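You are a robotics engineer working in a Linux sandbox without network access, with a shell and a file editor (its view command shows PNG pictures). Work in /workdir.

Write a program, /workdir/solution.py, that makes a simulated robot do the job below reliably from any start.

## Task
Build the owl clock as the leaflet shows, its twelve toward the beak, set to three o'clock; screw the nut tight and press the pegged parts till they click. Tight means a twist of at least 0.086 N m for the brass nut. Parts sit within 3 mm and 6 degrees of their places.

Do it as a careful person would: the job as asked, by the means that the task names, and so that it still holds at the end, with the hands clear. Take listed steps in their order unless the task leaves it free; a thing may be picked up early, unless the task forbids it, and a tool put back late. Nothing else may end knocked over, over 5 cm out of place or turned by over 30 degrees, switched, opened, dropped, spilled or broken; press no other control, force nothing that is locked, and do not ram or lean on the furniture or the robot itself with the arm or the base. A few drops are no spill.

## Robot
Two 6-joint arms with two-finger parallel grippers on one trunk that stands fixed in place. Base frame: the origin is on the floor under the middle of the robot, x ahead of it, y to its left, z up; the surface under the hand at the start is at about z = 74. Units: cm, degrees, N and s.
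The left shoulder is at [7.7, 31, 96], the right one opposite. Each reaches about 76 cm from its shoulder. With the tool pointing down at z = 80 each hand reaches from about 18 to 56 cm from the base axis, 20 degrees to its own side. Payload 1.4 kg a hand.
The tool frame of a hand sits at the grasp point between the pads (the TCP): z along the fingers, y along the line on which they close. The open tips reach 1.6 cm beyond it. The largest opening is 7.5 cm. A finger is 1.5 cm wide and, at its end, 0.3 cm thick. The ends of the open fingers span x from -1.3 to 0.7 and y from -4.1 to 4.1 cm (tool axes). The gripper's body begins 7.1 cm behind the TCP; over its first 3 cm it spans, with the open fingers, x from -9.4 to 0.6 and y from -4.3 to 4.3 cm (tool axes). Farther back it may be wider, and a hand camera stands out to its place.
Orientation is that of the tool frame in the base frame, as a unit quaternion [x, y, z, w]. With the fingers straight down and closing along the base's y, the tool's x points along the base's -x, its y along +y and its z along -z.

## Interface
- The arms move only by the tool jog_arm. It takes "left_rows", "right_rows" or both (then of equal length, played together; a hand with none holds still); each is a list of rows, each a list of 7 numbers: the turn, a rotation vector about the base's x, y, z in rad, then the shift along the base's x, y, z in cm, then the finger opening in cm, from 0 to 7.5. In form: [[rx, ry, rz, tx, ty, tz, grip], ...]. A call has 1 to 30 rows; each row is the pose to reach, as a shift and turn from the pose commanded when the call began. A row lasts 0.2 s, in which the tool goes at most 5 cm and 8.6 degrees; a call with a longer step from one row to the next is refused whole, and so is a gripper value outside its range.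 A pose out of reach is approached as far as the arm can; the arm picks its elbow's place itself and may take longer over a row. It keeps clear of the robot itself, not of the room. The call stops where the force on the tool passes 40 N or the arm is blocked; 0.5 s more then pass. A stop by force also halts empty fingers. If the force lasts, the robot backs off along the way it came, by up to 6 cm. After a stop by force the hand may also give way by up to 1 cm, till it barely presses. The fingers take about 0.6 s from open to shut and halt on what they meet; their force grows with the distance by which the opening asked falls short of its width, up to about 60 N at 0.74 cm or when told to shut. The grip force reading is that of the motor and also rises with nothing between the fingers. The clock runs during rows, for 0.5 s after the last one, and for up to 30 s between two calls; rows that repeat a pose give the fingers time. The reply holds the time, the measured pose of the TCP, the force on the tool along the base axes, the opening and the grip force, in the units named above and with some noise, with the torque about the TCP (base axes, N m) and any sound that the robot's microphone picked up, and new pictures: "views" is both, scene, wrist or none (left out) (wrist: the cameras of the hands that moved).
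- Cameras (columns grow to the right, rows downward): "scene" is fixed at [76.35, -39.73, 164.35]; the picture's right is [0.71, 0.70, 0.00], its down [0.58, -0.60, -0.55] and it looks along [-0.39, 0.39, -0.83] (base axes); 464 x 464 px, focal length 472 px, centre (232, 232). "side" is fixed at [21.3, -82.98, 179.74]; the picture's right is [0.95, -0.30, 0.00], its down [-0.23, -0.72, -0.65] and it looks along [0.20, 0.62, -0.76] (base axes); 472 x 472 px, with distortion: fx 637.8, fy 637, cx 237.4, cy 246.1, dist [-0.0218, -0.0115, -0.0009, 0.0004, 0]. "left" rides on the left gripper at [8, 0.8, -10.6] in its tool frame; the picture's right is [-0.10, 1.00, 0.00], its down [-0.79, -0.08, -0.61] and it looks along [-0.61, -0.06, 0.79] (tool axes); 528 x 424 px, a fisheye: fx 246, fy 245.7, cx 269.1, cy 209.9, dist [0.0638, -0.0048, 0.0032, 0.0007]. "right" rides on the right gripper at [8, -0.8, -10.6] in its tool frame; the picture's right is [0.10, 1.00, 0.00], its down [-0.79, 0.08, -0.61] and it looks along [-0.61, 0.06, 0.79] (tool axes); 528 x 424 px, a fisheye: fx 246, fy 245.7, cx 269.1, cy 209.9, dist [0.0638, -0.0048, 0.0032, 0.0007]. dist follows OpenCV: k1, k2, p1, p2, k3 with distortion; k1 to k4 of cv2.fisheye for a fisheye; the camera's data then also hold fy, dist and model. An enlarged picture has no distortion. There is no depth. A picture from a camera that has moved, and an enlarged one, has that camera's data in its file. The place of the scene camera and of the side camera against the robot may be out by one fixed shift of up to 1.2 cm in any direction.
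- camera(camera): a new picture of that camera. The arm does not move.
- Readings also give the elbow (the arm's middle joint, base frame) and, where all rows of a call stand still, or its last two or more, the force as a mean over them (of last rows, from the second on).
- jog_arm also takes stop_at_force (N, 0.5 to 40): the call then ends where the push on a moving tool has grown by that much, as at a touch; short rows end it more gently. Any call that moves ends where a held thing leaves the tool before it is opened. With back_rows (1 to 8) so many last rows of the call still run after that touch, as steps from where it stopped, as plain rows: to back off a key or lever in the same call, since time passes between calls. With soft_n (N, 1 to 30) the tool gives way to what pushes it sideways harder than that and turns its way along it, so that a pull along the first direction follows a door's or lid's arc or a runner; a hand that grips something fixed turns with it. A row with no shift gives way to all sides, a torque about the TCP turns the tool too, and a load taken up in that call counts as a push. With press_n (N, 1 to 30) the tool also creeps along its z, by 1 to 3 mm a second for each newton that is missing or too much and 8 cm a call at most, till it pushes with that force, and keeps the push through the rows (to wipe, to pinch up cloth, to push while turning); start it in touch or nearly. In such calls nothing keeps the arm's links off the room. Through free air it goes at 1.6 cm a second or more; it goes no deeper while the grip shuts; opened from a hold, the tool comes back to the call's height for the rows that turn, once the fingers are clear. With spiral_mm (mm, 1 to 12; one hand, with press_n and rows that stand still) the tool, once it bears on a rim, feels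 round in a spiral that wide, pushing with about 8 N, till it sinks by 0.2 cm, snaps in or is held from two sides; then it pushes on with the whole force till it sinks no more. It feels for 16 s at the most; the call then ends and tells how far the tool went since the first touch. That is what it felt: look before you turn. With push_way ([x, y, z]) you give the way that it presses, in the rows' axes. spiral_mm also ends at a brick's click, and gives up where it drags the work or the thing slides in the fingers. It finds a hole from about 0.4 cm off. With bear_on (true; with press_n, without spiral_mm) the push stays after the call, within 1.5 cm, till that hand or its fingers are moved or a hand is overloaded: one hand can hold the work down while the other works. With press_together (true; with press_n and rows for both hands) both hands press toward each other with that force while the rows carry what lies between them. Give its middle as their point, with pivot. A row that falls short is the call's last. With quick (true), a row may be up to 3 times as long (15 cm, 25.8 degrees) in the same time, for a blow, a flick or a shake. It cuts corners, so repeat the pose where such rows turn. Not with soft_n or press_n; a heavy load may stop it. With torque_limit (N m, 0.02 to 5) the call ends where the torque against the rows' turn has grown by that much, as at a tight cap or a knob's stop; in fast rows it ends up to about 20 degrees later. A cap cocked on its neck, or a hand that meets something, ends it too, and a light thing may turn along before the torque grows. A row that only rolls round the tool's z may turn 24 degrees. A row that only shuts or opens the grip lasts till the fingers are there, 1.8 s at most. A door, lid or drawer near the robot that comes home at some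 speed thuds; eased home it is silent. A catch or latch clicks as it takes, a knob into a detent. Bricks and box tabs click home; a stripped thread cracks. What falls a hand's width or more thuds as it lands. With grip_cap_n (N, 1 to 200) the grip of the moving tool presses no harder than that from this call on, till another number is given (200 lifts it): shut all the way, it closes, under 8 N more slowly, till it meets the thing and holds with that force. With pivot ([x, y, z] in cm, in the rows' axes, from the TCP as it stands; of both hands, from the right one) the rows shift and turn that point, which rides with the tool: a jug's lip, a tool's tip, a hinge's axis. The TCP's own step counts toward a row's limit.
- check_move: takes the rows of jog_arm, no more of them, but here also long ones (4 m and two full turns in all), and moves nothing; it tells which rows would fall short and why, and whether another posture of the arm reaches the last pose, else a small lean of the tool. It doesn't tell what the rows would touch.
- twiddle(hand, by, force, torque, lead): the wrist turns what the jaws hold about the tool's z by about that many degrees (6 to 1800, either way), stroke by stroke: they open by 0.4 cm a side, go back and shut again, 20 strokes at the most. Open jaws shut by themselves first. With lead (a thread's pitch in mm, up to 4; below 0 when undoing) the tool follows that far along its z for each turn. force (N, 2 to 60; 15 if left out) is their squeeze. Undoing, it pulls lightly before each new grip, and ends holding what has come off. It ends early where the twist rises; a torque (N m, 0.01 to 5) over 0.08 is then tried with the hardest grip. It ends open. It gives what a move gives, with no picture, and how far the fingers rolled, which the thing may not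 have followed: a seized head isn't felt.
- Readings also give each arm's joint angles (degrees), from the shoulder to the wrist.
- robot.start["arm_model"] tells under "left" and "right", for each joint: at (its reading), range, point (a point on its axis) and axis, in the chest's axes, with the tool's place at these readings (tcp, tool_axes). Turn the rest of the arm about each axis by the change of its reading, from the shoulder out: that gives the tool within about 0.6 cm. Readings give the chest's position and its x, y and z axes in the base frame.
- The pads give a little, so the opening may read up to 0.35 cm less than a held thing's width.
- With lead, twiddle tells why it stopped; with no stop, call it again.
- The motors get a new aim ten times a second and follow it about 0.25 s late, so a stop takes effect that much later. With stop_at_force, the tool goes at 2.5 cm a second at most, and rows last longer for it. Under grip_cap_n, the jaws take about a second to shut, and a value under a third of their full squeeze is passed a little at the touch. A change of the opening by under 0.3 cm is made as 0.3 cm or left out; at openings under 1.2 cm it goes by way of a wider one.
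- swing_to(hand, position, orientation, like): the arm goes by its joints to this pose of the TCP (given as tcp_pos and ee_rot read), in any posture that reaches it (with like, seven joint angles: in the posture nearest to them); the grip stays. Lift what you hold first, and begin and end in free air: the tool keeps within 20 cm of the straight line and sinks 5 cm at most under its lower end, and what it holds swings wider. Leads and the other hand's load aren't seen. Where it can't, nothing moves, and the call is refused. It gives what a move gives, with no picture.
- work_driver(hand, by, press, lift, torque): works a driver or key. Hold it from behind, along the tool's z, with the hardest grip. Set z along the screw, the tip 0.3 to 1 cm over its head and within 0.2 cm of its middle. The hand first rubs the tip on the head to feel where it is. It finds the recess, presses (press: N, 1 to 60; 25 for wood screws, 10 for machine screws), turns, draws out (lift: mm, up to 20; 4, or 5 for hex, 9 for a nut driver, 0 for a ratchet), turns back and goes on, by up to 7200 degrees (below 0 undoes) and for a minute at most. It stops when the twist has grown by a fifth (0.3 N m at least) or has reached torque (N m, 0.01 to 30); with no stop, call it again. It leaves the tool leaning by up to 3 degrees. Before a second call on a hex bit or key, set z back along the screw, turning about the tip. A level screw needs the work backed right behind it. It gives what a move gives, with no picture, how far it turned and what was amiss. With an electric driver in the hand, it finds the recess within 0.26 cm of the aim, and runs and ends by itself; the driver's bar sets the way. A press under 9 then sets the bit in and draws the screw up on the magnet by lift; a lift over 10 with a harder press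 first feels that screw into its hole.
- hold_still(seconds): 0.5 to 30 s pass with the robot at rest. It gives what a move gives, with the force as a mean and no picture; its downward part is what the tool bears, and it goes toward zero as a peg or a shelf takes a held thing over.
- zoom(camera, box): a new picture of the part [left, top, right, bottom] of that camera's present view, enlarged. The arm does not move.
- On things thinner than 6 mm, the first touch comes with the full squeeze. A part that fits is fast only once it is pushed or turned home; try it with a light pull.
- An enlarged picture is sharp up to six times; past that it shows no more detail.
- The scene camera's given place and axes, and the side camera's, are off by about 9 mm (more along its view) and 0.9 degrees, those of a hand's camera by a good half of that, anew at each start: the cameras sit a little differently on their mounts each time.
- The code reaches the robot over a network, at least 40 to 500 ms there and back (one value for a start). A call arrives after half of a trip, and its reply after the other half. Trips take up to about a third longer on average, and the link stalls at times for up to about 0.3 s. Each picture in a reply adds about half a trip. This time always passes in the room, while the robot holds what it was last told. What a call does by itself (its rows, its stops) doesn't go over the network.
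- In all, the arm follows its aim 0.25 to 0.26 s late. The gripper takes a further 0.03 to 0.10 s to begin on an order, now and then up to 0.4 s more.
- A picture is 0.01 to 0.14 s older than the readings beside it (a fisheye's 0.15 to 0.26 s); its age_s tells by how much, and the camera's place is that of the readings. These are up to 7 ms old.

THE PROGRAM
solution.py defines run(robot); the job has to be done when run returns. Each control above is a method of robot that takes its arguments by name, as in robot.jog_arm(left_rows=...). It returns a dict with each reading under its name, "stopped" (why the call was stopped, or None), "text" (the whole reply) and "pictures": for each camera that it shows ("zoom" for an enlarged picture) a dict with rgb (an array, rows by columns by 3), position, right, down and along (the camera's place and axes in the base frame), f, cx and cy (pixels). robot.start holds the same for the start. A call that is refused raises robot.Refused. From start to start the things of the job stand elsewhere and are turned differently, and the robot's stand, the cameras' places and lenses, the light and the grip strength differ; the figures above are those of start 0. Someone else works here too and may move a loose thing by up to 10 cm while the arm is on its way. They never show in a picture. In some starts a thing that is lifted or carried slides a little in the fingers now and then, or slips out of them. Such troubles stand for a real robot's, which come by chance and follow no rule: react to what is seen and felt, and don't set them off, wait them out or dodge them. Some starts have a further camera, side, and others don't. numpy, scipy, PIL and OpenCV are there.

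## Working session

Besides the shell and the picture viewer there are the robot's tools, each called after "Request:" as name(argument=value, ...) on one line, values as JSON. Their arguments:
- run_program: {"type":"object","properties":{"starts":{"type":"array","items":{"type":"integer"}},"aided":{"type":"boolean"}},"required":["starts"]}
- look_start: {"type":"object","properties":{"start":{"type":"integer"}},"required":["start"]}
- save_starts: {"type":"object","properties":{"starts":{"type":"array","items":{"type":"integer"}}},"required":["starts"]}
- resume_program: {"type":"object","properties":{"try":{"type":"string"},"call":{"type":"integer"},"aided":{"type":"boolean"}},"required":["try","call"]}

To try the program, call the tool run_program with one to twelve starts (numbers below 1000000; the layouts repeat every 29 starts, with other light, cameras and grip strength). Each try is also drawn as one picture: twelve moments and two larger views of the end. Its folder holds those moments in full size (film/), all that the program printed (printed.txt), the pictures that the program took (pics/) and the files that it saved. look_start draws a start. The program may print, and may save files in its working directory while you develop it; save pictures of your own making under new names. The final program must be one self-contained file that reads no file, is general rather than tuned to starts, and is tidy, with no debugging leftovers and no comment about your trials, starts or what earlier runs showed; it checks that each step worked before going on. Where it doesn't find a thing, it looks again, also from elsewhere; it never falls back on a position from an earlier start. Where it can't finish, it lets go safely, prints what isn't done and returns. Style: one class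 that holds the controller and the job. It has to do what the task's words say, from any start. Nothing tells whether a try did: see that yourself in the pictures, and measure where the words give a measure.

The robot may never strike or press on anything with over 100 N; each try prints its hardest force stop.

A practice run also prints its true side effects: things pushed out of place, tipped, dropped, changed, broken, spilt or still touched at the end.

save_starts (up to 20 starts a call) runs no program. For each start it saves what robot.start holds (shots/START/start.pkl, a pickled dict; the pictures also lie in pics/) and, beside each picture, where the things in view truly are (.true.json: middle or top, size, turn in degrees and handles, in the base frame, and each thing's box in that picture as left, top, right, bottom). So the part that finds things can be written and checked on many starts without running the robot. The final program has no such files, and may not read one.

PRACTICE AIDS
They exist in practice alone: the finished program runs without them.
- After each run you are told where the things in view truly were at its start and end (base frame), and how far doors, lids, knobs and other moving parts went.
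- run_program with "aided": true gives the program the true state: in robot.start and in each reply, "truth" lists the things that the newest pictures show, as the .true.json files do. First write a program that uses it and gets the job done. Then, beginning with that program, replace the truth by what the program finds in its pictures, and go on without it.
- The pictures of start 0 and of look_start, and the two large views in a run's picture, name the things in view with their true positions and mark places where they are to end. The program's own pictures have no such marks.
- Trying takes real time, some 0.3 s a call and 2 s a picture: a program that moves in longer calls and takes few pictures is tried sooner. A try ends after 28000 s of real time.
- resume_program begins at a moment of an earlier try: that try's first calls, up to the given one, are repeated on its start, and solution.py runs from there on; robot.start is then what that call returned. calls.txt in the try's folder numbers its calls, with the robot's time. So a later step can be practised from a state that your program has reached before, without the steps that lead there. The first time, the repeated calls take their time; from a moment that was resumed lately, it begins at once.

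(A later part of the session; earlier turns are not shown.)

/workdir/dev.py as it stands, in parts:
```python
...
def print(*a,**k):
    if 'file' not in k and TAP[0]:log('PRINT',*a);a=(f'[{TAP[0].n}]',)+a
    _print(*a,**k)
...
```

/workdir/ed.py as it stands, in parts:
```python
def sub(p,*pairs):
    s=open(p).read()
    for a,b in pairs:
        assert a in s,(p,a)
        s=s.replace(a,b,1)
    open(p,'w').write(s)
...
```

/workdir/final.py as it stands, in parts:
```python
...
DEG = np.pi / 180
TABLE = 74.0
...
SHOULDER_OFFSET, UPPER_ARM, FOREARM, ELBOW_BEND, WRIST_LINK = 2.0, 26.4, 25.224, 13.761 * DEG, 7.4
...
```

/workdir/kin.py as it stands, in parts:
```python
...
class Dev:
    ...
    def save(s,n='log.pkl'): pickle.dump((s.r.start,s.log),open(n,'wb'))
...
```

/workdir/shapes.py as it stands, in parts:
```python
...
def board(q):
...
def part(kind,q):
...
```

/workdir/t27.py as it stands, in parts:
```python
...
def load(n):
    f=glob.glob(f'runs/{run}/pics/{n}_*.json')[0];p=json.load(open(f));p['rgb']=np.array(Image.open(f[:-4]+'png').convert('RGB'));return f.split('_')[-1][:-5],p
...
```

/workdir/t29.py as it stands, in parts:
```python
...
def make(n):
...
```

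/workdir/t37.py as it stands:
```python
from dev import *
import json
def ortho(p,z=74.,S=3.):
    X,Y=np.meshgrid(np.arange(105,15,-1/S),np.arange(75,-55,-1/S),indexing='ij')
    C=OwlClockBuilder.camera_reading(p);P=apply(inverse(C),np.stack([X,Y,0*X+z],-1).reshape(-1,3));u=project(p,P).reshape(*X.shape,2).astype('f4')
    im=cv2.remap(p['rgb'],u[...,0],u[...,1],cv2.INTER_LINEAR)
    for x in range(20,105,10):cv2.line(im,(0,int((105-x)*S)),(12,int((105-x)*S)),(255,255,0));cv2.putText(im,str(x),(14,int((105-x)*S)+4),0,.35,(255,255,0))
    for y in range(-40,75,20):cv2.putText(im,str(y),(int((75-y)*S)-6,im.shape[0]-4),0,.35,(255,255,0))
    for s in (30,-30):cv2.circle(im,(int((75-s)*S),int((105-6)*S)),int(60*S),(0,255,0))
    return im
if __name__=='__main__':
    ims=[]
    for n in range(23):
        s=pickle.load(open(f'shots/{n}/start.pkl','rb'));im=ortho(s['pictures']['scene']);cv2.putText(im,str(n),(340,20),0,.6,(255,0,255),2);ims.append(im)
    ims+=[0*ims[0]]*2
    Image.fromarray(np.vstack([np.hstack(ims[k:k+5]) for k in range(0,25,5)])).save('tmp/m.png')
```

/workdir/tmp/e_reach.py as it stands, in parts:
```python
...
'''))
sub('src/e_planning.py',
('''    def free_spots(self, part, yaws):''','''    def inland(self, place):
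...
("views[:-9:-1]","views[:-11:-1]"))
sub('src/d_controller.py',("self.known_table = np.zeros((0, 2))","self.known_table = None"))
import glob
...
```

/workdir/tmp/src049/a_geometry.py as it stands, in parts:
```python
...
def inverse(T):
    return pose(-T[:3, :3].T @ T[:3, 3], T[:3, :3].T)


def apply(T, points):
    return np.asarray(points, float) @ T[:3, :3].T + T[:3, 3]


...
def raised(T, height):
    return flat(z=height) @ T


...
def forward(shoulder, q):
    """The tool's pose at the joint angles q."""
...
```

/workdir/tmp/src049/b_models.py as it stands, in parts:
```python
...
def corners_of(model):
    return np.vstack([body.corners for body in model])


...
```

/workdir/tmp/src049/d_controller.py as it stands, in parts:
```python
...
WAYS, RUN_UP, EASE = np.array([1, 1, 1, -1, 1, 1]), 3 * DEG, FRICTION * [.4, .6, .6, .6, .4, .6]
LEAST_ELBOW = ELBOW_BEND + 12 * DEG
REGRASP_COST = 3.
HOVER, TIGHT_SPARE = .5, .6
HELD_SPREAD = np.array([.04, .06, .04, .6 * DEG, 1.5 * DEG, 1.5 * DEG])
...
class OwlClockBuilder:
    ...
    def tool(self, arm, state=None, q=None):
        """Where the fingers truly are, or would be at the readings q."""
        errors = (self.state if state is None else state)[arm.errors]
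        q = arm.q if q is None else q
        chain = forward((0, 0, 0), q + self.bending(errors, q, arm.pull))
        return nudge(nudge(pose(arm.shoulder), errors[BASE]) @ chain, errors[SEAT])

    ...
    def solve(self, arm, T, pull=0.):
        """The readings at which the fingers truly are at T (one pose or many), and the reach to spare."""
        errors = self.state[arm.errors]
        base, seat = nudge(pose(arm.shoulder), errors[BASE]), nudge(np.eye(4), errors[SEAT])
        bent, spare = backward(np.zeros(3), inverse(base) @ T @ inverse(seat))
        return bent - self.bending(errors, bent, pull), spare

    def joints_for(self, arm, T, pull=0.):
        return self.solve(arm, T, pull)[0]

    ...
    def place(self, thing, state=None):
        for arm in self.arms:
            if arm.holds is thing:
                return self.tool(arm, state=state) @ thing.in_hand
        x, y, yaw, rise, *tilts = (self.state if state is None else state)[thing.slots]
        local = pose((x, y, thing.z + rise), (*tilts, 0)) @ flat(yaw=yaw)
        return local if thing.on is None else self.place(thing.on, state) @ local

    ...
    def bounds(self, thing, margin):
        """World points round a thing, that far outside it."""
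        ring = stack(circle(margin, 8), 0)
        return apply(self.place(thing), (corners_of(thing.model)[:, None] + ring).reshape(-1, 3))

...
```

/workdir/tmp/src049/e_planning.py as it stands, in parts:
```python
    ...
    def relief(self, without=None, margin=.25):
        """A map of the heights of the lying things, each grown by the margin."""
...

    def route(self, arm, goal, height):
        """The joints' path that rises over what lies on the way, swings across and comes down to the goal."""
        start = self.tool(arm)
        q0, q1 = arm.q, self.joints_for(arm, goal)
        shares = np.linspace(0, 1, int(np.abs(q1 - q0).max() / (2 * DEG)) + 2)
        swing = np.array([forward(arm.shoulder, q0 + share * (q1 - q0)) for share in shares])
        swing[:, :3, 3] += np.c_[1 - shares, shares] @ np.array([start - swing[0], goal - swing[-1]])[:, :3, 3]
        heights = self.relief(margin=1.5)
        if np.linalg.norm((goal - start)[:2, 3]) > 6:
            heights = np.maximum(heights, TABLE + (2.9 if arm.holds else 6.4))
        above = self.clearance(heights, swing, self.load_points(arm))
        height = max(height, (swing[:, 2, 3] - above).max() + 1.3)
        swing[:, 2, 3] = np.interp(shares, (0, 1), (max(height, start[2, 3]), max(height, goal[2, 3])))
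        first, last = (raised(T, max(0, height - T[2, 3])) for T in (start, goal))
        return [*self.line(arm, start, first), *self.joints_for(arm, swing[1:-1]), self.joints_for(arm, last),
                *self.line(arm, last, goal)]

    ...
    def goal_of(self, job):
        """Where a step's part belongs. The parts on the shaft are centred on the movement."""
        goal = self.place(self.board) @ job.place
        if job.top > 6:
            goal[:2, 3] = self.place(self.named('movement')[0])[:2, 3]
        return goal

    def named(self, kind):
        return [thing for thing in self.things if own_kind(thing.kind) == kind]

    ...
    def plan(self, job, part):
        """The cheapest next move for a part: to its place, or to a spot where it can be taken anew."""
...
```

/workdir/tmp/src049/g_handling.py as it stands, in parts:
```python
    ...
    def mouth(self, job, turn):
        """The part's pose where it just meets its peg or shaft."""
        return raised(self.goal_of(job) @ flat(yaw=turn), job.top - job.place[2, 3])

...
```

```bash
cd /workdir && cat src/f_finding.py; diff -r src tmp/src049 && echo same
```

```text
    # -------------------------------------------------------------- finding the things

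    def viewpoint(self, arm, target, back, height, turn=0., lean=8 * DEG):
        """The pose at a height that stands back from a target, or as near to that as the arm gets."""
        away, heading = target[:2] - arm.shoulder[:2], bearing(arm.shoulder, target) + turn
        lean -= 2 * DEG * max(0, 25 + back - np.linalg.norm(away))
        for distance in np.arange(max(np.linalg.norm(away) - back, 25), 24, -1.):
            T = upright(*(arm.shoulder[:2] + distance * unit(away)), height, heading, lean)
            if self.room(arm, T) > .3:
                break
        return T

    @staticmethod
    def overviews(arm):
        """Poses from which the arm's half of the table shows: middle, near, far, far middle and by the stand."""
        side = np.sign(arm.shoulder[1])
        views = (33, 10, 99, 20, 22), (27, 32, 99, 0, 20), (47, 32, 97, 0, 28), (46, 12, 96, 20, 26)
        views += (30, 30, 94, 0, -10),
        return [upright(x, 10 + side * y, z, -side * yaw * DEG, lean * DEG) for x, y, z, yaw, lean in views]

    def go_to_view(self, arm, view, height=0.):
        """Takes the hand to a pose from which to look, or as far toward it as the arm gets."""
        with going_on():
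            self.travel(arm, view, height)
        self.check_hold(arm)

    def look_at(self, arm, thing, span=0.):
        """Measures a thing in an enlarged picture. A wide search also checks the movement's tab."""
        picture = self.snap(arm, self.bounds(thing, 1 + span))
        fit = self.measure(arm, picture, thing, span)
        if fit and thing.kind == 'movement' and span > 1.5:
            self.mind_tab(arm, picture, thing)
        return fit

    def look_at_board(self, arm):
        """Measures the board from where the hand is, also where it has been moved."""
        picture = self.snap(arm)
        fit = self.board and self.measure(arm, picture, self.board)
        if fit and fit.score > .62:
            return fit
        found = find_board(top_view(picture, self.camera(arm), self.hand_screens(arm)))
        if found is None:
            return fit
        if self.board is None:
            self.board = self.add_thing('board', found)
            self.loosen(self.board, 4)
        log('  board sought', fit and fit.score, six(inverse(self.place(self.board)) @ found))
        return self.measure(arm, picture, self.board, 1.4, found) or fit

    def seek_board(self, arm):
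        """Looks for the board from higher and higher up."""
        views = [self.viewpoint(arm, self.place(self.board)[:3, 3], 6, 91, 0, 16 * DEG)] if self.board else []
        for view in views + self.overviews(arm):
            self.go_to_view(arm, view)
            if self.look_at_board(arm):
                return
        raise RuntimeError('the owl board is not to be seen')

    def calibrate_arm(self, arm):
        """Learns the arm's errors by looking at the board in postures like those of the work."""
        for back, z, turn, lean in ((4, 90, 0, 12), (2, 85, -50, 0), (2, 85, 50, 0), (4, 86, 0, 28),
                                    (4, 84, 95, 0), (4, 84, -95, 0), (8, 81, 10, 8)):
            middle = apply(self.place(self.board), [0, 4, 0])
            self.go_to_view(arm, self.viewpoint(arm, middle, back, z, turn * DEG, lean * DEG))
            if not self.look_at_board(arm):
                self.seek_board(arm)

    def missing(self, kind):
        return sum(job.kind == kind for job in self.steps) > len(self.named(kind))

    def forget(self, part):
        """Gives up the knowledge of a part, but for the place near which to look for it."""
        self.lost_at = self.place(part)[:3, 3]
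        self.things = [thing for thing in self.things if thing is not part]
        for job in self.steps:
            if job.part is part:
                job.part = None

    def scan(self, arm, near=None, radius=16):
        """Looks over the table from where the hand is and takes in the parts that are missing.

        Within a radius of the place near, a part may also lie on or against other things.
        """
        picture = self.snap(arm)
        self.measure(arm, picture, self.board, 1.)
        back, eye = inverse(self.camera(arm)), self.camera(arm)[:3, 3]
        models = dict(board=MODELS['board'][4:], face=FACE_COLOURS)
        known = [(models.get(thing.kind, thing.model), back @ self.place(thing), 0) for thing in self.lying()]
        blobs = find_blobs(top_view(picture, self.camera(arm), self.hand_screens(arm), known))
        for blob in sorted(blobs, key=lambda blob: (not blob.free, np.linalg.norm(blob.middle - eye))):
            stray = near is not None and np.linalg.norm((blob.middle - near)[:2]) < radius
            if not stray:
                blob.kinds = [kind for kind in blob.kinds if blob.free and .55 < blob.area / LOOKS[kind][1] < 1.7]
            if np.linalg.norm(blob.middle - eye) < 56 and any(map(self.missing, blob.kinds)):
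                self.identify(arm, blob, stray)

    def supports(self, eye, point):
        """The heights of the tops that the line of sight to a point on the table passes closely over."""
        heights, disc = self.relief(margin=0), stack(np.vstack([circle(1.6, 14), circle(.8, 6)]), 0)
        levels = [z for z in np.unique(heights).tolist()
                  if (np.abs(self.gaps(heights, flat(*sighted(eye, point, z), z), disc)) < .02).mean() > .2]
        return levels or [TABLE]

    def fit_kind(self, arm, picture, blob, span, kind, z, tilts=None):
        """Fits a kind of part to a blob, as lying level at a height or tilted about so from it, and rates the fit."""
        camera, screens, model, level = self.camera(arm), self.hand_screens(arm), MODELS[kind], tilts is None
        tilted = pose(turn=(0, 0, 0) if level else (*tilts, 0))
        middle = z + .7 * model[0].radius * np.linalg.norm(tilted[2, :2])
        guess = inverse(camera) @ flat(*sighted(camera[:3, 3], blob.middle, middle), middle) @ tilted
        turns = np.zeros(1) if kind in ROUND else np.arange(0, 360, 8) * DEG
        spread = np.r_[.5, .5, (.2, .01, .01) if level else (.5, .15, .15), 1e-3 if kind in ROUND else .15]
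        fits = []
        for sector in turns.reshape(5 if kind in FALLEN and kind not in ROUND else 1, -1):
            fit = Record(pose=guess @ flat(*-middle_of(model)))
            for leeway in (span,) if level else (span, .3):
                start = search_plane(picture, model, fit.pose, leeway, sector, screens)
                fit = fit_edges(picture, model, start, np.diag(spread ** 2), screens, None, NEAR if level else FAR)
            sunk = max(0, TABLE - apply(camera @ fit.pose, model[0].corners)[:, 2].min())
            merit = fit.score + (.14 - .15 * abs(fit.step[2]) if level else -.3 * sunk)
            if kind in FALLEN:
                merit += .3 * fit.good[fit.edges.body > 0].sum() / 16 - .12
            fits.append(Record(merit=merit, score=fit.score, kind=kind, z=z, level=level, place=camera @ fit.pose))
            note('  kind', kind, z, tilts, fit.score, merit, six(camera @ fit.pose))
        return max(fits, key=lambda fit: fit.merit)

    def identify(self, arm, blob, stray):
        """Takes an enlarged picture of a blob and adds the part whose model fits it best."""
        def fit_as(*hypothesis):
            return self.fit_kind(arm, picture, blob, 1.4 + stray, *hypothesis)

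        picture = self.snap(arm, blob.middle + stack(circle(np.sqrt(blob.area) * .7 + 2 + 2 * stray), 0))
        levels, wanted = self.supports(self.camera(arm)[:3, 3], blob.middle), [*filter(self.missing, blob.kinds)]
        fallen = [kind for kind in FALLEN if own_kind(kind) in wanted and self.lost_at is not None]
        fits = [fit_as(kind, z) for kind in blob.kinds + fallen for z in levels]
        if stray:
            fits += [fit_as(kind, levels[0] + rise, (0, 0)) for kind in blob.kinds for rise in (.5, 1.6)]
        if stray and max(fit.score for fit in fits) < .8:
            fits += [fit_as(kind, levels[0], tilts) for kind in wanted for tilts in STEEP_TILTS]
        best = max(fits, key=lambda fit: fit.merit)
        kind, found = own_kind(best.kind), best.place
        log('blob', blob.middle[:2], round(blob.area, 1), stray, best.kind, best.score, best.level, np.array(levels), six(found))
        if (best.score < .6 or not self.missing(kind)
                or any(np.linalg.norm((self.place(other) - found)[:2, 3]) < 2.3 for other in self.named(kind))):
            return
        x, y, _ = apply(inverse(self.place(self.board)), found[:3, 3])
        on_board = min((plate.planes @ [x, y, .6, 1]).max() for plate in self.board.model[:4]) < 0
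        sure = best.level and len(levels) == 1
        place = flat(*found[:2, 3], best.z if sure else max(TABLE, found[2, 3]), yaw_of(found))
        part = self.add_thing(best.kind, place, self.board if on_board else None)
        if not sure:
            self.tilt(part, found)
        if not self.measure(arm, picture, part, .4):
            self.things.pop()
        elif kind == 'movement':
            self.mind_tab(arm, picture, part)

    def survey(self):
        """Calibrates each arm and camera, and finds the board and the parts."""
        for arm in self.arms[::-1]:
            views = self.overviews(arm)
            self.go_to_view(arm, views[0], 90)
            self.calibrate_camera(arm)
            if not self.look_at_board(arm):
                self.seek_board(arm)
            self.calibrate_arm(arm)
            for view in views[1:3]:
                self.go_to_view(arm, view)
                self.scan(arm)
        for kind in LOOKS:
            self.seek(kind)
        outlines = [apply(self.place(thing), corners_of(thing.model))[:, :2] for thing in self.things]
        self.known_table = cv2.convexHull(np.vstack(outlines).astype('f4'))

    def seek(self, kind, near=None):
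        """Looks for the missing parts of a kind: round the place near if given, then everywhere."""
        views = []
        if near is not None:
            views = [(self.working, self.viewpoint(self.working, near, back, z, turn * DEG, lean * DEG))
                     for back, z, turn, lean in ((6, 92, 0, 12), (14, 94, 25, 24), (0, 90, -30, 16))]
        for arm in sorted(self.arms, key=lambda arm: arm is not self.working):
            views += [(arm, view) for view in self.overviews(arm)[::-1]]
        looks = [(arm, view, near, 16) for arm, view in views]
        looks += [(arm, flat(2, 5, -4) @ view @ spin(2, 15 * DEG), self.place(self.board)[:3, 3], 60)
                  for arm, view in views[:-11:-1]]
        for arm, view, middle, radius in looks:
            if not self.missing(kind):
                return
            arm.grip = 7.5
            self.go_to_view(arm, view)
            self.scan(arm, middle, radius)
        if self.missing(kind):
            raise RuntimeError(f'no {kind} is to be seen')
same
```

```bash
cd /workdir && cat src/g_handling.py
```

```text
    # -------------------------------------------------------------- taking and laying down

    def lose(self, part, reason):
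        if part is not self.board:
            self.forget(part)
        raise InterruptedError(f'the {part.kind} {reason}')

    def is_pegged(self, part):
        return any(part is job.part for job in self.steps)

    def reach_for(self, arm, part, tool, height):
        """Brings the tool down from a height to a pose that is given in a part's frame, correcting by sight."""
        planned, pegged = self.place(part), self.is_pegged(part)
        self.travel(arm, raised(planned @ tool, 5))
        if part.on or part is self.board:
            self.look_at_board(arm)
        if not (pegged or self.look_at(arm, part, 1.8)):
            self.lose(part, 'is not where it was')
        change = step_between(planned, self.place(part))
        if np.linalg.norm(change[:2]) > 1.2 or abs(change[5]) > 12 * DEG:
            raise InterruptedError(f'the {part.kind} lies a little elsewhere')
        self.approach(arm, self.place(part) @ tool, height)
        if not (self.look_at(arm, part) or pegged or self.look_at(arm, part, 1.)):
            self.lose(part, 'has gone from under the hand')
        self.come_down(arm, self.place(part) @ tool, height)

    def hold(self, arm, part):
        part.taken = part.in_hand = inverse(self.tool(arm)) @ self.place(part)
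        part.width, part.slid, arm.holds = arm.gap, False, part

    def take(self, arm, part, grasp):
        """Shuts the fingers on a part with a grasp."""
        arm.grip = opening = self.opening(part, grasp)
        self.reach_for(arm, part, grasp.tool, grasp.high - grasp.low + .6)
        log('gripping at', six(inverse(self.place(part) @ grasp.tool) @ self.tool(arm)))
        self.set_grip(arm, 0, grip_cap_n=FIRM_GRIP if part.kind in ('movement', *POINTERS) else CARRY_GRIP)
        self.loosen(part, .3)
        self.look_at(arm, part, 0 if self.is_pegged(part) else .6)
        aside = step_between(self.tool(arm), self.place(part) @ grasp.tool)[0]
        log('gap', arm.gap, grasp.width, aside)
        if not -.5 < arm.gap - grasp.width < .3 or abs(aside) > .65:
            self.set_grip(arm, opening)
            raise InterruptedError(f'the fingers have missed the {part.kind}')
        self.hold(arm, part)

    def look_at_held(self, arm, picture=None):
        if not self.measure_held(arm, picture):
            raise InterruptedError(f'the {arm.holds.kind} has slid in the fingers')

    def pick(self, arm, part, grasp):
        self.take(arm, part, grasp)
        self.rise(arm, 1.8)
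        self.look_at_held(arm)
        log('lifted', six(grasp.tool @ part.taken), six(grasp.tool @ part.in_hand), SCORES[-1:])

    def let_go(self, arm, on=None, spare=1.):
        part = arm.holds
        place = self.place(part)
        arm.holds = None
        self.put(part, place, on, .3)
        self.set_grip(arm, arm.gap + spare)

    def lay_down(self, arm, spot):
        """Lays the held part down at a spot. One that was turned, or doesn't show there, has to be found anew."""
        part, bad_spots = arm.holds, self.bad_spots
        self.bad_spots = np.vstack([bad_spots, spot[:2, 3]])
        self.travel(arm, raised(spot @ inverse(part.in_hand), 2.5))
        self.measure_held(arm)
        self.approach(arm, spot @ inverse(part.in_hand), .8)
        self.dip(arm, (self.place(part) - spot)[2, 3] + .2)
        self.let_go(arm)
        part.z, self.bad_spots = TABLE, bad_spots
        self.rise(arm, 3)
        if spot[2, 2] < .9 or not self.look_at(arm, part, 1.2):
            self.forget(part)
        if spot[2, 2] < .9 and own_kind(part.kind) in FLAT:
            self.sweep(self.plan_sweep(apply(spot, corners_of(part.model)), [bearing((0, 0), spot[:2, 2])], 2.))

    def put_aside(self, arm):
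        """Lays the held part on the nearest free spot that the hand reaches, to be examined anew."""
        part = arm.holds
        grasp = Record(tool=inverse(part.in_hand), width=part.width)
        spots = self.free_spots(part, np.arange(0, 360, 20) * DEG)
        costs = self.grasp_costs(arm, [grasp], raised(spots, .2), self.surroundings(part), 1.1)[:, 0]
        costs += np.linalg.norm((spots - self.place(part))[:, :2, 3], axis=1) / 15
        self.lay_down(arm, spots[costs.argmin()])
        self.forget(part)

    def drag(self, job, part):
        """Slides a part that no grasp reaches along with the fingertips."""
        plan = self.plan_drag(job, part)
        job.drags.append(plan.way if plan else 0.)
        if plan is None:
            self.lose(part, 'is hard to get at')
        arm, touch, z = plan.arm, plan.touch, self.place(part)[2, 3]
        arm.grip = touch.width
        self.reach_for(arm, part, touch.tool, 1.6)
        self.push(arm, 4)
        path = self.line(arm, self.tool(arm), plan.spot @ touch.tool)
        self.glide(arm, [q + self.strain(arm, 4, q) for q in path], speed=1.)
        log('dragged', arm.hand, touch.cost, six(self.place(part)), six(self.tool(arm) @ inverse(touch.tool)), force(self, arm))
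        moved = self.tool(arm) @ inverse(touch.tool)
        self.put(part, flat(*moved[:2, 3], z, yaw_of(moved)), part.on)
        self.relax(arm)
        self.rise(arm, 4)
        if not self.look_at(arm, part, 1.8):
            self.lose(part, 'has not kept up with the fingertips')

    def sweep(self, plan):
        """Draws the fingertips level through the place where a thing stands, to push it over or along."""
        if not np.isfinite(plan.cost):
            return
        arm, arm.grip = plan.arm, 0.
        self.travel(arm, raised(plan.start, 5), 83)
        self.approach(arm, plan.start, 1.5)
        self.come_down(arm, plan.start, 1.5, .4)
        self.shift(arm, plan.end, speed=.8)
        log('swept', arm.hand, plan.way / DEG, plan.cost, six(plan.start), six(inverse(plan.end) @ self.tool(arm)))
        self.rise(arm, 4)

    def upset(self, job, part):
        """Gives a push to a part that stands on edge, or that may do so or lean on something."""
        def plan():
            return self.plan_sweep(apply(self.place(part), corners_of(part.model)), ways, height, part)

        ways = [way for way in np.arange(0, 360, 30) * DEG if not job.drags or abs(np.sin(way - job.drags[-1])) > .7]
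        height = (1.4, .5)[len(job.drags) % 2]
        if part.kind in STANDING:
            ways, height = yaw_of(self.place(part)) + np.array([0, np.pi]), 1.9
        first = plan()
        job.drags.append(first.way)
        if np.isfinite(first.cost):
            self.go_to_view(first.arm, raised(first.start, 5))
            self.look_at(first.arm, part, 1.2)
            self.sweep(plan())
        self.forget(part)

    def shift_board(self):
        """Where pegs lie out of reach, takes the board by its frame and slides it a little."""
        plan = self.plan_board_shift()
        if plan is None:
            return
        arm, tool = plan.arm, plan.grasp.tool
        self.take(arm, self.board, plan.grasp)
        try:
            self.shift(arm, plan.spot @ tool, 1.)
            lag = step_between(self.place(self.board), plan.spot)
            self.shift(arm, nudge(plan.spot, lag * [1, 1, 0, 0, 0, 1]) @ tool, 1.)
            log('board shifted', lag / UNITS, step_between(self.place(self.board), plan.spot) / UNITS)
            self.relax(arm)
        finally:
            self.let_go(arm)
            self.board.z = TABLE
        self.seek_board(arm)

    def empty_hand(self):
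        """After a setback, gets rid of what the working hand holds, or takes note that it is gone."""
        arm = self.working
        part = arm.holds
        if part is None:
            return
        if self.is_pegged(part):
            self.let_go(arm, self.board)
            self.rise(arm, 3)
        elif arm.gap < part.width - .35:
            self.forget(part)
            arm.holds = None
        else:
            self.put_aside(arm)

    # -------------------------------------------------------------- fitting a part

    def shaft_marks(self):
        """The things that show where the shaft is: the movement, and the hands that sit on it."""
        return [thing for kind in ('movement', *POINTERS) for thing in self.named(kind) if thing.done]

    def look_at_work(self, arm, job):
        """Measures the board, the held part and, if it is to go on the shaft, what shows of that."""
        part, before = arm.holds, self.goal_of(job)
        if not self.look_at_board(arm):
            self.rise(arm, 3)
            self.seek_board(arm)
            return False
        goal = self.goal_of(job)
        picture = self.snap(arm, np.vstack([self.bounds(part, 1), apply(goal, stack(circle(2.5), 0))]))
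        self.look_at_held(arm, picture)
        for thing in self.shaft_marks() if job.top > 6 else [self.board]:
            self.measure(arm, picture, thing)
            note('mark', thing.kind, SCORES[-1], FITS[0].step / UNITS, self.state[thing.slots], (self.goal_of(job) - goal)[:3, 3])
        tips = apply(inverse(part.in_hand), self.hand_points(arm, arm.gap))[:, 2].min()
        if tips < -.15 or part.slid and job.kind in POINTERS + ('cap',):
            raise InterruptedError(f'the {job.kind} has slid in the fingers')
        note('look', SCORES[-3:], six(inverse(part.taken) @ part.in_hand))
        return np.linalg.norm((goal - before)[:2, 3]) < 1

    def mouth(self, job, turn):
        """The part's pose where it just meets its peg or shaft."""
        return raised(self.goal_of(job) @ flat(yaw=turn), job.top - job.place[2, 3])

    def depth(self, arm, job):
        """How far the held part has passed the top of its peg or shaft."""
        return (self.mouth(job, 0) - self.place(arm.holds))[2, 3]

    def tool_for(self, arm, place):
        """The tool's pose with the held part at a place, tilted a little if the arm would be too stretched."""
        outward = flat(*place[:3, 3], bearing(arm.shoulder, place[:3, 3]))
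        tools = outward @ spin(1, np.linspace(0, -3, 13) * DEG) @ inverse(outward) @ place @ inverse(arm.holds.in_hand)
        return next((tool for tool in tools if self.solve(arm, tool)[1] > 1.2), tools[-1])

    def come_over_peg(self, arm, job, turn):
        """Carries the held part to 2 cm above its peg."""
        for _ in range(4):
            tool = self.tool_for(arm, self.mouth(job, turn))
            if min(self.room(arm, raised(tool, height)) for height in (job.place[2, 3] - job.top, 2)) < -.04:
                break
            self.travel(arm, raised(tool, 2))
            if self.look_at_work(arm, job):
                return
        raise InterruptedError(f'the {job.kind} cannot be put in as it is held')

    def thread_on(self, arm, job, turn):
        """Lowers the held part over its peg or shaft. Each miss tells where the peg is not."""
        def catches(offsets):
            distances = np.linalg.norm(OFFSETS - offsets[..., None, :], axis=-1)
            return 1 / (1 + (distances / job.slack) ** 6)

        self.come_over_peg(arm, job, turn)
        along = flat(yaw=self.heading(self.tool(arm)))[:2, :2]
        belief = (1 + (((OFFSETS @ along + [.02, 0]) / [.09, .06]) ** 2).sum(1) / 4) ** -3
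        for _ in range(12):
            chances = catches(OFFSETS) @ belief
            for count in range(12):
                aim = flat(*OFFSETS[chances.argmax()]) @ self.mouth(job, turn)
                self.approach(arm, self.tool_for(arm, aim), HOVER)
                if count == 0 and not self.look_at_work(arm, job):
                    self.come_over_peg(arm, job, turn)
                    continue
                landing = self.landing(arm, self.mouth(job, turn), arm.holds.in_hand)
                if catches(landing) @ belief > chances.max() * (.85 - .05 * count):
                    break
            else:
                raise InterruptedError('the hand does not settle over the peg')
            self.dip(arm, .7 - self.depth(arm, job))
            for newtons, least in ((4, -1), (9, .13)):
                if least < self.depth(arm, job) < job.sunk + .08 and not self.clicked:
                    self.push(arm, newtons)
            log('dip', job.kind, _, count, landing @ along, 0, self.depth(arm, job))
            if self.depth(arm, job) > job.sunk or self.clicked:
                return
            if self.depth(arm, job) > .13:
                self.shift(arm, raised(self.tool(arm), 1), speed=.5)
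            belief = belief * (1 - .85 * catches(landing))
        raise InterruptedError(f'the {job.kind} does not find its peg')

    def slide_down(self, arm, job):
        """Slides a part down its peg till it is near its seat. Where the shaft catches it, it is jiggled."""
        def way_left():
            return (self.goal_of(job) - self.place(arm.holds))[:3, 3]

        for attempt, aside in enumerate(JIGGLE if job.top > 6 else JIGGLE[:2]):
            if self.clicked or -way_left()[2] < job.stop:
                break
            if attempt and job.top > 6:
                self.shift(arm, raised(self.tool(arm), .3), speed=.3)
            beyond = min(.5, .3 * attempt + (-.05 if job.kind == 'face' else .3))
            self.shift(arm, pose(way_left() + aside - [0, 0, beyond]) @ self.tool(arm), speed=.4)
            log('slid', way_left())
        return -way_left()[2] < job.stop

    def turn_true(self, arm, job, tolerance):
        """Turns the held part on its peg till it points the right way."""
        for _ in range(4):
            self.measure_held(arm)
            turn = wrap(yaw_of(self.goal_of(job)) - yaw_of(self.place(job.part)))
            log('true up', turn / DEG, SCORES[-1], rel(self, job.kind))
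            if abs(turn) < tolerance or self.clicked and job.kind in POINTERS:
                break
            self.turn_held(arm, turn, 0, .5)

    def drive_home(self, arm, job):
        """Slides the held part down its peg and presses it till it clicks, unless it is caught on the shaft."""
        if (self.slide_down(arm, job) or job.top < 6) and job.clicks and not self.clicked:
            self.set_grip(arm, 0, grip_cap_n=FIRM_GRIP)
            if job.kind in POINTERS:
                self.turn_true(arm, job, 2.5 * DEG)
            self.press_home(arm, (5, 9, 13, 17, 21, 25)[:4 if job.kind in POINTERS else 6])

    def is_on_peg(self, arm, job):
        """Whether a part that has not clicked, and may have slid in the fingers, sits well down on its peg."""
        self.measure_held(arm)
        self.look_at_board(arm)
        aside = np.linalg.norm((self.place(arm.holds) - self.goal_of(job))[:2, 3])
        least = job.sunk if job.clicks else job.top - job.place[2, 3] - job.stop - .45
        log('on peg?', job.kind, SCORES[-1], aside, self.depth(arm, job), least)
        return aside < .7 and self.depth(arm, job) > least

    def press_home(self, arm, forces):
        """Presses harder and harder till it clicks."""
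        for newtons in forces:
            if self.clicked:
                break
            self.push(arm, newtons)
            log('push', newtons, force(self, arm), self.tool(arm)[2, 3])
            if self.cut_short:
                break
        self.relax(arm)

    def press_from_above(self, job):
        """Presses a part that sits on its peg with the fingertips.

        They come down on an arc that leads toward the shoulder, so they straddle the shaft across that way.
        """
        part, (top, gap) = job.part, TOPS[job.kind]
        here, touches = self.place(part), touch_table(0, 0, top, gap)
        on_shaft = job.kind in POINTERS + ('movement',)
        maps = [self.relief(part, margin) for margin in (.1, .4)] if job.top < 6 else []
        costs = [self.grasp_costs(arm, touches, here[None], maps, 0)[0]
                 + [(touch.lean / DEG / 12) ** 2
                    + 6 * on_shaft * abs(np.sin(yaw_of(here) + touch.heading - bearing(arm.shoulder, here[:3, 3])))
                    for touch in touches] for arm in self.arms]
        index, best = np.unravel_index(np.argmin(costs), np.shape(costs))
        arm, tool = self.arms[index], touches[best].tool
        height = max(.6, (SHAFT_TOP if on_shaft else job.top) + .4 - part.z - top)
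        arm.grip = gap
        self.travel(arm, raised(here @ tool, height + 2.4))
        if not self.look_at_board(arm):
            self.seek_board(arm)
            self.travel(arm, raised(self.place(part) @ tool, height + 2.4))
        self.approach(arm, self.place(part) @ tool, height)
        self.come_down(arm, self.place(part) @ tool, height, .1)
        self.press_home(arm, (6, 12, 17, 22, 26, 30, 34) if job.clicks else (4, 8))
        self.rise(arm, height + 2.4)

    def check_seat(self, arm, job):
        """Looks at a part on its peg. Returns how high above its seat it sits and how far it is turned."""
        part = job.part
        if not self.look_at_board(arm):
            self.seek_board(arm)
        picture = self.snap(arm, self.bounds(part, 1.5))
        if job.top > 6:
            self.measure(arm, picture, self.named('movement')[0])
        goal = self.goal_of(job)
        seat = flat(*goal[:2, 3], self.place(part)[2, 3], yaw_of(self.place(part)))
        spread = np.diag([.035, .035, .3, .01, .01, 1e-3 if part.kind in ROUND else .1]) ** 2
        guess, screens = inverse(self.camera(arm)) @ seat, self.screens(arm, part)
        turns = [0.] if part.kind in ROUND else np.arange(-8, 9) * 4 * DEG
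        model = [body for body in part.model if body.lines != 'hole' or part.kind == 'nut']
        starts = (guess, inverse(self.camera(arm)) @ flat(*goal[:3, 3], yaw_of(seat)),
                  search_plane(picture, model, guess, .5, turns, screens))
        fit = max((fit_edges(picture, model, guess, spread, screens, start, FAR) for start in starts),
                  key=lambda fit: fit.score)
        log('seat', job.kind, fit.score, fit.step / UNITS, part.z - job.place[2, 3], rel(self, job.kind))
        telling = fit.good[fit.edges.body == TWELVE_MARK].sum() if part.kind == 'face' else fit.count
        if fit.score < .5 or telling < 14 or np.linalg.norm(fit.step[:2]) > .25:
            return None
        found = nudge(seat, fit.step)
        self.put(part, flat(*found[:3, 3], yaw_of(found)), self.board, .05)
        turn = 0. if part.kind in ROUND else wrap(yaw_of(found) - yaw_of(goal))
        return Record(height=(found - goal)[2, 3], turn=turn)

    # -------------------------------------------------------------- the nut

    @staticmethod
    def heading(tool):
        return np.arctan2(-tool[0, 1], tool[1, 1])

    def plan_strokes(self, place):
        """The arm, the lean and the two headings between which the nut can be turned farthest."""
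        plans = []
        for arm, lean in itertools.product(self.arms, LEANS[LEANS >= 0]):
            outward = bearing(arm.shoulder, place[:3, 3])
            headings = outward + np.arange(110, -111, -5) * DEG
            tool = tool_on_part(Record(x=0, y=0, heading=0, low=NUT_HOLD, high=.7), lean)
            tools = pose(place[:3, 3]) @ spin(2, headings) @ tool
            free = np.minimum(self.room(arm, tools), self.room(arm, raised(tools, 2.5))) > .2
            runs = [[heading for _, heading in run]
                    for fits, run in itertools.groupby(zip(free, headings), lambda pair: pair[0]) if fits]
            longest = max(runs, key=len, default=[outward])
            plans.append(Record(arm=arm, lean=lean, tool=tool, outward=outward, start=longest[0], end=longest[-1]))
        return max(plans, key=lambda plan: plan.start - plan.end - 3 * plan.lean)

    def turn_to(self, strokes, heading):
        """The angle by which the hand has to turn to a heading within the strokes' range."""
        return heading - strokes.outward - wrap(self.heading(self.tool(strokes.arm)) - strokes.outward)

    def swing_round(self, arm, tool, centre, angle):
        """The joints' path that turns a tool pose by an angle about the vertical through a centre."""
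        return [self.joints_for(arm, pose(centre) @ flat(yaw=turn) @ pose(-centre) @ tool)
                for turn in np.linspace(0, angle, int(abs(angle) / (6 * DEG)) + 2)]

    def turn_held(self, arm, angle, force, speed):
        """Turns the held part about its own axis while pressing it down. Returns how far it went."""
        before = self.tool(arm)
        path = self.swing_round(arm, before, self.place(arm.holds)[:3, 3], angle)
        self.glide(arm, [q + self.strain(arm, force, q) for q in path], speed)
        return wrap(self.heading(self.tool(arm)) - self.heading(before) - angle / 2) + angle / 2

    def retake_nut(self, job, strokes, heading, grip):
        """Turns the open hand to a heading above the nut, looks at it and takes it anew."""
        def goal():
            return flat(*self.goal_of(job)[:2, 3], self.place(nut)[2, 3], heading) @ strokes.tool

        arm, nut = strokes.arm, job.part
        above, arm.grip = raised(self.tool(arm), 1.8), 4.4
        if np.linalg.norm((goal() - above)[:2, 3]) > 2:
            self.travel(arm, raised(goal(), 3))
        else:
            self.glide(arm, self.swing_round(arm, above, self.place(nut)[:3, 3], self.turn_to(strokes, heading)))
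        self.approach(arm, goal(), 1.2)
        expected = nut.z
        if not self.check_seat(arm, job):
            if not self.find_on_seat(job):
                self.lose(nut, 'is not on the shaft')
            raise InterruptedError('the nut did not show from the hand')
        nut.z = max(job.place[2, 3], expected + .4 * (nut.z - expected))
        if np.linalg.norm(self.landing(arm, goal())) > 1.:
            raise InterruptedError('the nut is no longer under the hand')
        self.come_down(arm, goal(), 1.2, deep=nut.z + NUT_HOLD - job.place[2, 3] - .13)
        log('retake', nut.z, six(inverse(goal()) @ self.tool(arm)), rel(self, 'face'))
        self.set_grip(arm, 0, grip_cap_n=grip)
        self.put(nut, flat(*self.goal_of(job)[:2, 3], self.place(nut)[2, 3]), self.board, .05)
        self.hold(arm, nut)

    def stroke(self, job, strokes):
        """Turns the nut through one stroke, near its seat in short turns. Returns whether it is tight.

        The twist that is read includes the joints' friction, so it is set against that of earlier turns.
        """
        arm, nut, seat = strokes.arm, job.part, job.place[2, 3]
        height, firm, twist = min(self.place(nut)[2, 3] - TABLE - seat, NUT_RUN), 0, 0.
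        for _ in range(30):
            left = self.turn_to(strokes, strokes.end)
            if firm == 2 or left > -5 * DEG:
                break
            if .5 < twist / NUT_TWIST < 1 and height < .1:
                self.set_grip(arm, 0, grip_cap_n=FIRM_GRIP)
            far = (height - .09) / NUT_PITCH * 2 * np.pi
            angle = max(left, -5 * DEG if twist > NUT_TWIST / 2 else min(-far, -15 * DEG))
            turned = self.turn_held(arm, angle, force=3 if height > .45 else 1, speed=3 if far > 1 else 1)
            height += turned / (2 * np.pi) * NUT_PITCH
            self.twists.append(self.reply[arm.hand + '_ft_torque'][2])
            twist = (self.twists[-1] - np.percentile(self.twists, 40)) * (height < .17)
            firm = firm + 1 if twist > NUT_TWIST else 0
            log('turned', round(height, 3), angle / DEG, self.twists[-1], firm, rel(self, 'nut'))
        self.relax(arm)
        self.let_go(arm, self.board, 2.)
        nut.z = seat + max(0, height)
        return firm == 2

    def slacken_nut(self, job, strokes):
        self.retake_nut(job, strokes, strokes.end, FIRM_GRIP)
        self.turn_held(strokes.arm, min(110 * DEG, strokes.start - strokes.end), 0, 1)
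        self.relax(strokes.arm)
        self.let_go(strokes.arm, self.board, 2.)
        self.rise(strokes.arm, 3)

    def screw_nut(self, job):
        """Screws the nut down stroke by stroke, and sees to it that the face under it stays true.

        The fingers slip on the nut before the thread takes harm.
        """
        strokes = self.plan_strokes(self.goal_of(job))
        face = next(other for other in self.steps if other.kind == 'face')
        arm, grip, seat = strokes.arm, NUT_GRIP, job.place[2, 3]
        for _ in range(int(20 * np.pi / (strokes.start - strokes.end + .1)) + 8):
            if arm.holds is None:
                self.retake_nut(job, strokes, strokes.start, grip)
            tight = self.stroke(job, strokes)
            if job.part.z <= seat:
                grip = min(grip + 5, FIRM_GRIP)
            if job.part.z > seat + .15:
                continue
            self.rise(arm, 3)
            found = self.find_on_seat(face)
            if found and abs(found.turn) > (4.5 if tight else 2.5) * DEG:
                if tight:
                    self.slacken_nut(job, strokes)
                self.true_up(face)
            elif tight:
                return
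        raise RuntimeError('the nut does not get tight')
```

```bash
cd /workdir && cat > tmp/e60.py <<'EOF'
from ed import *
sub('src/d_controller.py',
("LEAST_ELBOW = ELBOW_BEND + 12 * DEG\n", "LEAST_ELBOW = ELBOW_BEND + 12 * DEG\nTUCKED = np.array([18, 116, 25]) * DEG\n"))
sub('src/e_planning.py',
('''    def route(self, arm, goal, height):
''','''    def drawn_in(self, arm, q):
        """A posture with the hand drawn in till it can swing across in front of the leaflet behind the board."""
        span = 4.5
        if arm.holds:
            span = max(span, np.linalg.norm(apply(arm.holds.in_hand, corners_of(arm.holds.model)), axis=1).max())
        limit = self.bounds(self.board, 3)[:, 0].max() - span if self.board else np.inf
        postures = np.linspace(q, [q[0], *TUCKED, *q[4:]], 21)
        return next((posture for posture in postures if self.tool(arm, q=posture)[0, 3] < limit), postures[-1])

    def route(self, arm, goal, height):
'''),
('''        shares = np.linspace(0, 1, int(np.abs(q1 - q0).max() / (2 * DEG)) + 2)
        swing = np.array([forward(arm.shoulder, q0 + share * (q1 - q0)) for share in shares])
        swing[:, :3, 3] += np.c_[1 - shares, shares] @ np.array([start - swing[0], goal - swing[-1]])[:, :3, 3]
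        heights = self.relief(margin=1.5)
        if np.linalg.norm((goal - start)[:2, 3]) > 6:
            heights = np.maximum(heights, TABLE + (2.9 if arm.holds else 6.4))
''','''        stations, heights = np.array([q0, q1]), self.relief(margin=1.5)
        if np.linalg.norm((goal - start)[:2, 3]) > 6:
            stations = np.array([q0, self.drawn_in(arm, q0), self.drawn_in(arm, q1), q1])
            heights = np.maximum(heights, TABLE + (2.9 if arm.holds else 6.4))
        marks = np.r_[0, np.cumsum(np.abs(np.diff(stations, axis=0)).max(1) + 1e-6)]
        shares = np.linspace(0, 1, int(marks[-1] / (2 * DEG)) + 2)
        postures = np.transpose([np.interp(shares * marks[-1], marks, joint) for joint in stations.T])
        swing = np.array([forward(arm.shoulder, q) for q in postures])
        swing[:, :3, 3] += np.c_[1 - shares, shares] @ np.array([start - swing[0], goal - swing[-1]])[:, :3, 3]
'''))
EOF
PYTHONPATH=. python tmp/e60.py && python build.py && cat t31.py && cat t35.py && python - <<'EOF'
import sys
sys.path.insert(0,'/workdir')
from t37 import *
s=pickle.load(open('shots/16/start.pkl','rb'));im=ortho(s['pictures']['scene'],S=5.)
a=np.array(Image.fromarray(s['pictures']['scene']['rgb']).resize((450,450)))
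Image.fromarray(np.hstack([im,a])).save('tmp/m.png')
EOF
```

```text
unused globals []
lines 2391 long []
"offline walk through a layout: plans of each step with the earlier parts in place"
from t30 import *
def walk(n,only=None):
    j=make(n);s=j.plan_board_shift()
    if s:j.put(j.board,s.spot);print('board shift',s.spot[:2,3].round(1),yaw_of(s.spot)/DEG)
    for job in j.steps:
        parts=[p for p in j.named(job.kind) if not p.done]
        if only is None or job.kind in only:
            t=time.time();p=min((j.plan(job,q) for q in parts),key=lambda p:p.cost);part=p.part;P=j.place(part)
            s=f"{n} {job.kind} at {P[:2,3].round(1)}: cost {p.cost:.1f} {p.arm.hand} lean {p.grasp.lean/DEG:.0f} head {wrap(j.heading(P@p.grasp.tool))/DEG:.0f} spot {None if p.spot is None else p.spot[:2,3].round(0)}"
            if not np.isfinite(p.cost):
                d=j.plan_drag(job,part)
                s+=' DRAG '+('None' if d is None else f"{d.cost:.1f} {d.arm.hand} way {d.way/DEG:.0f} to {d.spot[:2,3].round(1)} tool {(P@d.touch.tool)[:3,3].round(1)} z-axis {(P@d.touch.tool)[:3,2].round(2)} c {d.touch.cost:.1f}")
            if only or p.grasp.lean<0 or p.cost>12:print(s,f'{time.time()-t:.1f}s',flush=True)
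        else:part=min(parts,key=lambda p:j.place(p)[0,3])
        j.put(part,j.goal_of(job),j.board);part.done=True;job.part=part
if __name__=='__main__':
    walk(19,('pupil','minute'))
    for n in range(23):walk(n)
from t30 import *
for n in range(23):
    j=make(n);s=j.plan_board_shift()
    if s:j.put(j.board,s.spot)
    out=[]
    for job in j.steps:
        parts=[p for p in j.named(job.kind) if not p.done];part=min(parts,key=lambda p:j.place(p)[0,3])
        if job.kind in POINTERS:
            p=j.plan(job,part)
            pl=min((float(c.min()),a.hand,round(GRASPS[job.kind][c.argmin()].heading/DEG),round(GRASPS[job.kind][c.argmin()].lean/DEG)) for a in j.arms for c in [j.placing_costs(a,job,part)[0]])
            out.append(f"{job.kind} {p.cost:.1f} {p.arm.hand} h {p.grasp.heading/DEG:.0f} lean {p.grasp.lean/DEG:.0f} {'REGRASP' if p.spot is not None else ''} (best {pl[0]:.1f} {pl[1:]})")
        j.put(part,j.goal_of(job),j.board);part.done=True;job.part=part
    print(n,' | '.join(out),flush=True)
```

View /workdir/tmp/m.png

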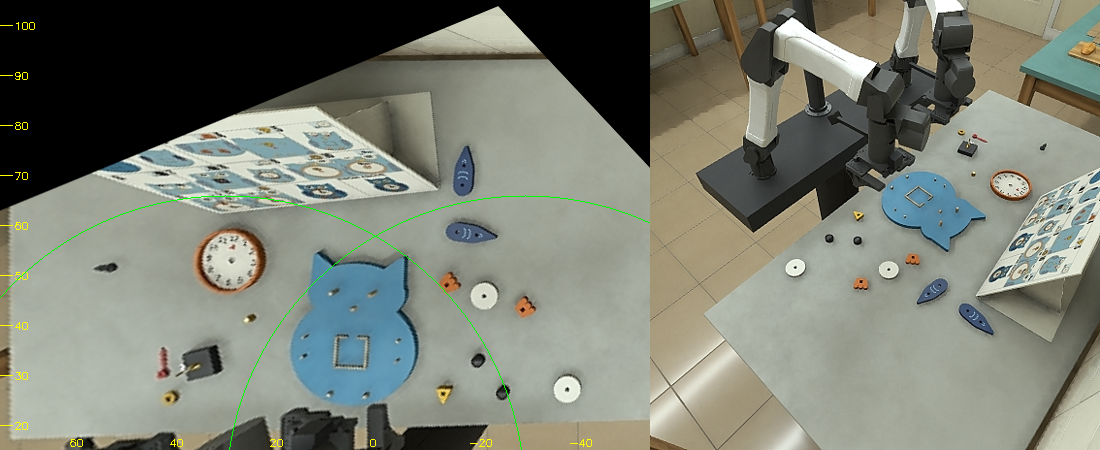

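```bash
cd /workdir && cat t30.py | head -20; cat > t38.py <<'EOF'
"offline: the routes of the picks and carries in a layout, drawn on the top view"
from t30 import *
from t37 import ortho
def draw(n):
    j=make(n);s=pickle.load(open(f'shots/{n}/start.pkl','rb'));S=4.;im=ortho(s['pictures']['scene'],S=S)
    def px(p):return (int((75-p[1])*S),int((105-p[0])*S))
    for job in j.steps:
        parts=[p for p in j.named(job.kind) if not p.done]
        p=min((j.plan(job,q) for q in parts),key=lambda p:p.cost);part=p.part;arm=p.arm
        if np.isfinite(p.cost):
            T=raised(j.place(part)@p.grasp.tool,1.8);arm.q=j.joints_for(arm,T);arm.holds=part;part.in_hand=inverse(p.grasp.tool)
            goal=raised((p.spot if p.spot is not None else j.mouth(job,p.turn))@p.grasp.tool,2)
            path=j.route(arm,goal,0.);P=np.array([j.tool(arm,q=q)[:3,3] for q in path])
            cv2.polylines(im,[np.array([px(x) for x in P])],False,(255,0,0),1)
            sp=min(j.solve(arm,j.tool(arm,q=q))[1] for q in path);lim=min((np.minimum(q-arm.limits[0],arm.limits[1]-q)/DEG).min() for q in path)
            print(n,job.kind,len(path),'zmax %.1f spare %.1f limit %.1f'%(P[:,2].max(),sp,lim))
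            arm.holds=None
        j.put(part,j.goal_of(job),j.board);part.done=True;job.part=part
    return im
ims=[draw(int(n)) for n in sys.argv[1:]]
Image.fromarray(np.vstack([np.hstack(ims[k:k+2]) for k in range(0,len(ims),2)])).save('tmp/m.png')
EOF
python t38.py 16 9 2 19
```

```text
from t29 import *
import time
def show(j,kind,idx=None):
    job=next(s for s in j.steps if s.kind==kind)
    for part in j.named(kind):
        t=time.time();p=j.plan(job,part);P=j.place(part)
        s=f"{kind} at {P[:2,3].round(1)} yaw {yaw_of(P)/DEG:.0f}: cost {p.cost:.1f} {p.arm.hand} lean {p.grasp.lean/DEG:.0f} head {wrap(j.heading(P@p.grasp.tool))/DEG:.0f} spot {None if p.spot is None else p.spot[:2,3].round(0)} {time.time()-t:.1f}s"
        if not np.isfinite(p.cost):
            t=time.time();d=j.plan_drag(job,part)
            s+=' DRAG '+('None' if d is None else f"{d.cost:.1f} {d.arm.hand} way {d.way/DEG:.0f} to {d.spot[:2,3].round(1)} tool {(P@d.touch.tool)[:3,3].round(1)} z-axis {(P@d.touch.tool)[:3,2].round(2)} x-axis {(P@d.touch.tool)[:3,0].round(2)} gap {d.touch.width} c {d.touch.cost:.1f}")+f' {time.time()-t:.1f}s'
        print(s)
if __name__=='__main__':
    for n,k in((15,'beak'),(15,'nut'),(15,'movement'),(22,'nut'),(22,'minute'),(19,'pupil'),(19,'minute')):
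        print(n,end=' ');show(make(n),k)
16 wing 31 zmax 80.3 spare 0.7 limit 21.3
16 wing 54 zmax 81.8 spare 2.7 limit 48.6
16 foot 80 zmax 79.9 spare 7.6 limit 11.4
16 foot 67 zmax 77.7 spare 9.6 limit 27.3
16 beak 47 zmax 80.0 spare 1.8 limit 25.5
16 eye 103 zmax 80.6 spare 2.4 limit 17.6
16 eye 62 zmax 80.7 spare 3.4 limit 24.7
16 pupil 96 zmax 80.6 spare 2.9 limit 21.4
16 pupil 42 zmax 80.7 spare 3.4 limit 43.0
16 movement 36 zmax 80.9 spare 6.8 limit 15.7
16 face 41 zmax 84.5 spare 2.8 limit 24.1
16 nut 98 zmax 84.1 spare 7.4 limit 24.6
16 hour 68 zmax 84.2 spare 0.7 limit 11.3
16 minute 32 zmax 84.2 spare 8.7 limit 41.9
16 cap 25 zmax 84.1 spare 6.2 limit 28.1
9 wing 77 zmax 82.4 spare 2.8 limit 30.6
9 foot 65 zmax 80.1 spare 10.6 limit 30.7
9 foot 68 zmax 80.1 spare 6.4 limit 19.2
9 beak 40 zmax 80.1 spare 1.1 limit 30.2
9 eye 33 zmax 80.7 spare 1.1 limit 30.4
9 eye 29 zmax 79.9 spare 8.2 limit 34.9
9 pupil 47 zmax 80.7 spare 0.8 limit 25.9
9 pupil 45 zmax 79.9 spare 8.4 limit 35.2
9 movement 33 zmax 80.9 spare 12.7 limit 46.5
9 face 42 zmax 84.5 spare 2.7 limit 24.3
9 nut 48 zmax 84.1 spare 13.2 limit 24.9
9 hour 85 zmax 81.2 spare 3.5 limit 24.6
9 minute 29 zmax 84.1 spare 9.3 limit 31.0
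9 cap 34 zmax 84.1 spare 11.8 limit 40.4
2 wing 52 zmax 80.1 spare 4.5 limit 32.2
2 wing 57 zmax 79.9 spare 11.6 limit 40.6
2 foot 31 zmax 80.0 spare 6.5 limit 31.7
2 foot 21 zmax 79.9 spare 9.8 limit 43.9
2 beak 25 zmax 79.9 spare 18.0 limit 48.9
2 eye 94 zmax 79.9 spare 4.3 limit 25.1
2 eye 29 zmax 79.9 spare 8.5 limit 35.3
2 pupil 106 zmax 80.6 spare 2.0 limit 14.2
2 pupil 41 zmax 80.7 spare 1.4 limit 31.0
2 movement 28 zmax 80.9 spare 12.0 limit 41.1
2 face 63 zmax 84.5 spare 8.1 limit 34.5
2 nut 30 zmax 77.8 spare 3.8 limit 45.0
2 hour 77 zmax 84.1 spare 11.8 limit 29.2
2 minute 45 zmax 84.1 spare 8.3 limit 10.6
2 cap 63 zmax 80.2 spare 3.9 limit 34.7
19 wing 43 zmax 80.7 spare 2.2 limit 42.1
19 foot 54 zmax 80.2 spare 4.7 limit 30.9
19 foot 59 zmax 80.2 spare 3.9 limit 35.1
19 beak 78 zmax 80.2 spare 0.5 limit 9.9
19 eye 30 zmax 79.9 spare 3.2 limit 23.1
19 pupil 24 zmax 80.6 spare 2.8 limit 14.8
19 movement 64 zmax 81.7 spare 3.1 limit 13.5
19 face 26 zmax 84.5 spare 0.7 limit 8.3
19 nut 47 zmax 84.1 spare 2.3 limit 14.6
19 hour 75 zmax 84.3 spare 2.5 limit 13.0
19 cap 57 zmax 84.1 spare 1.8 limit 17.1
```

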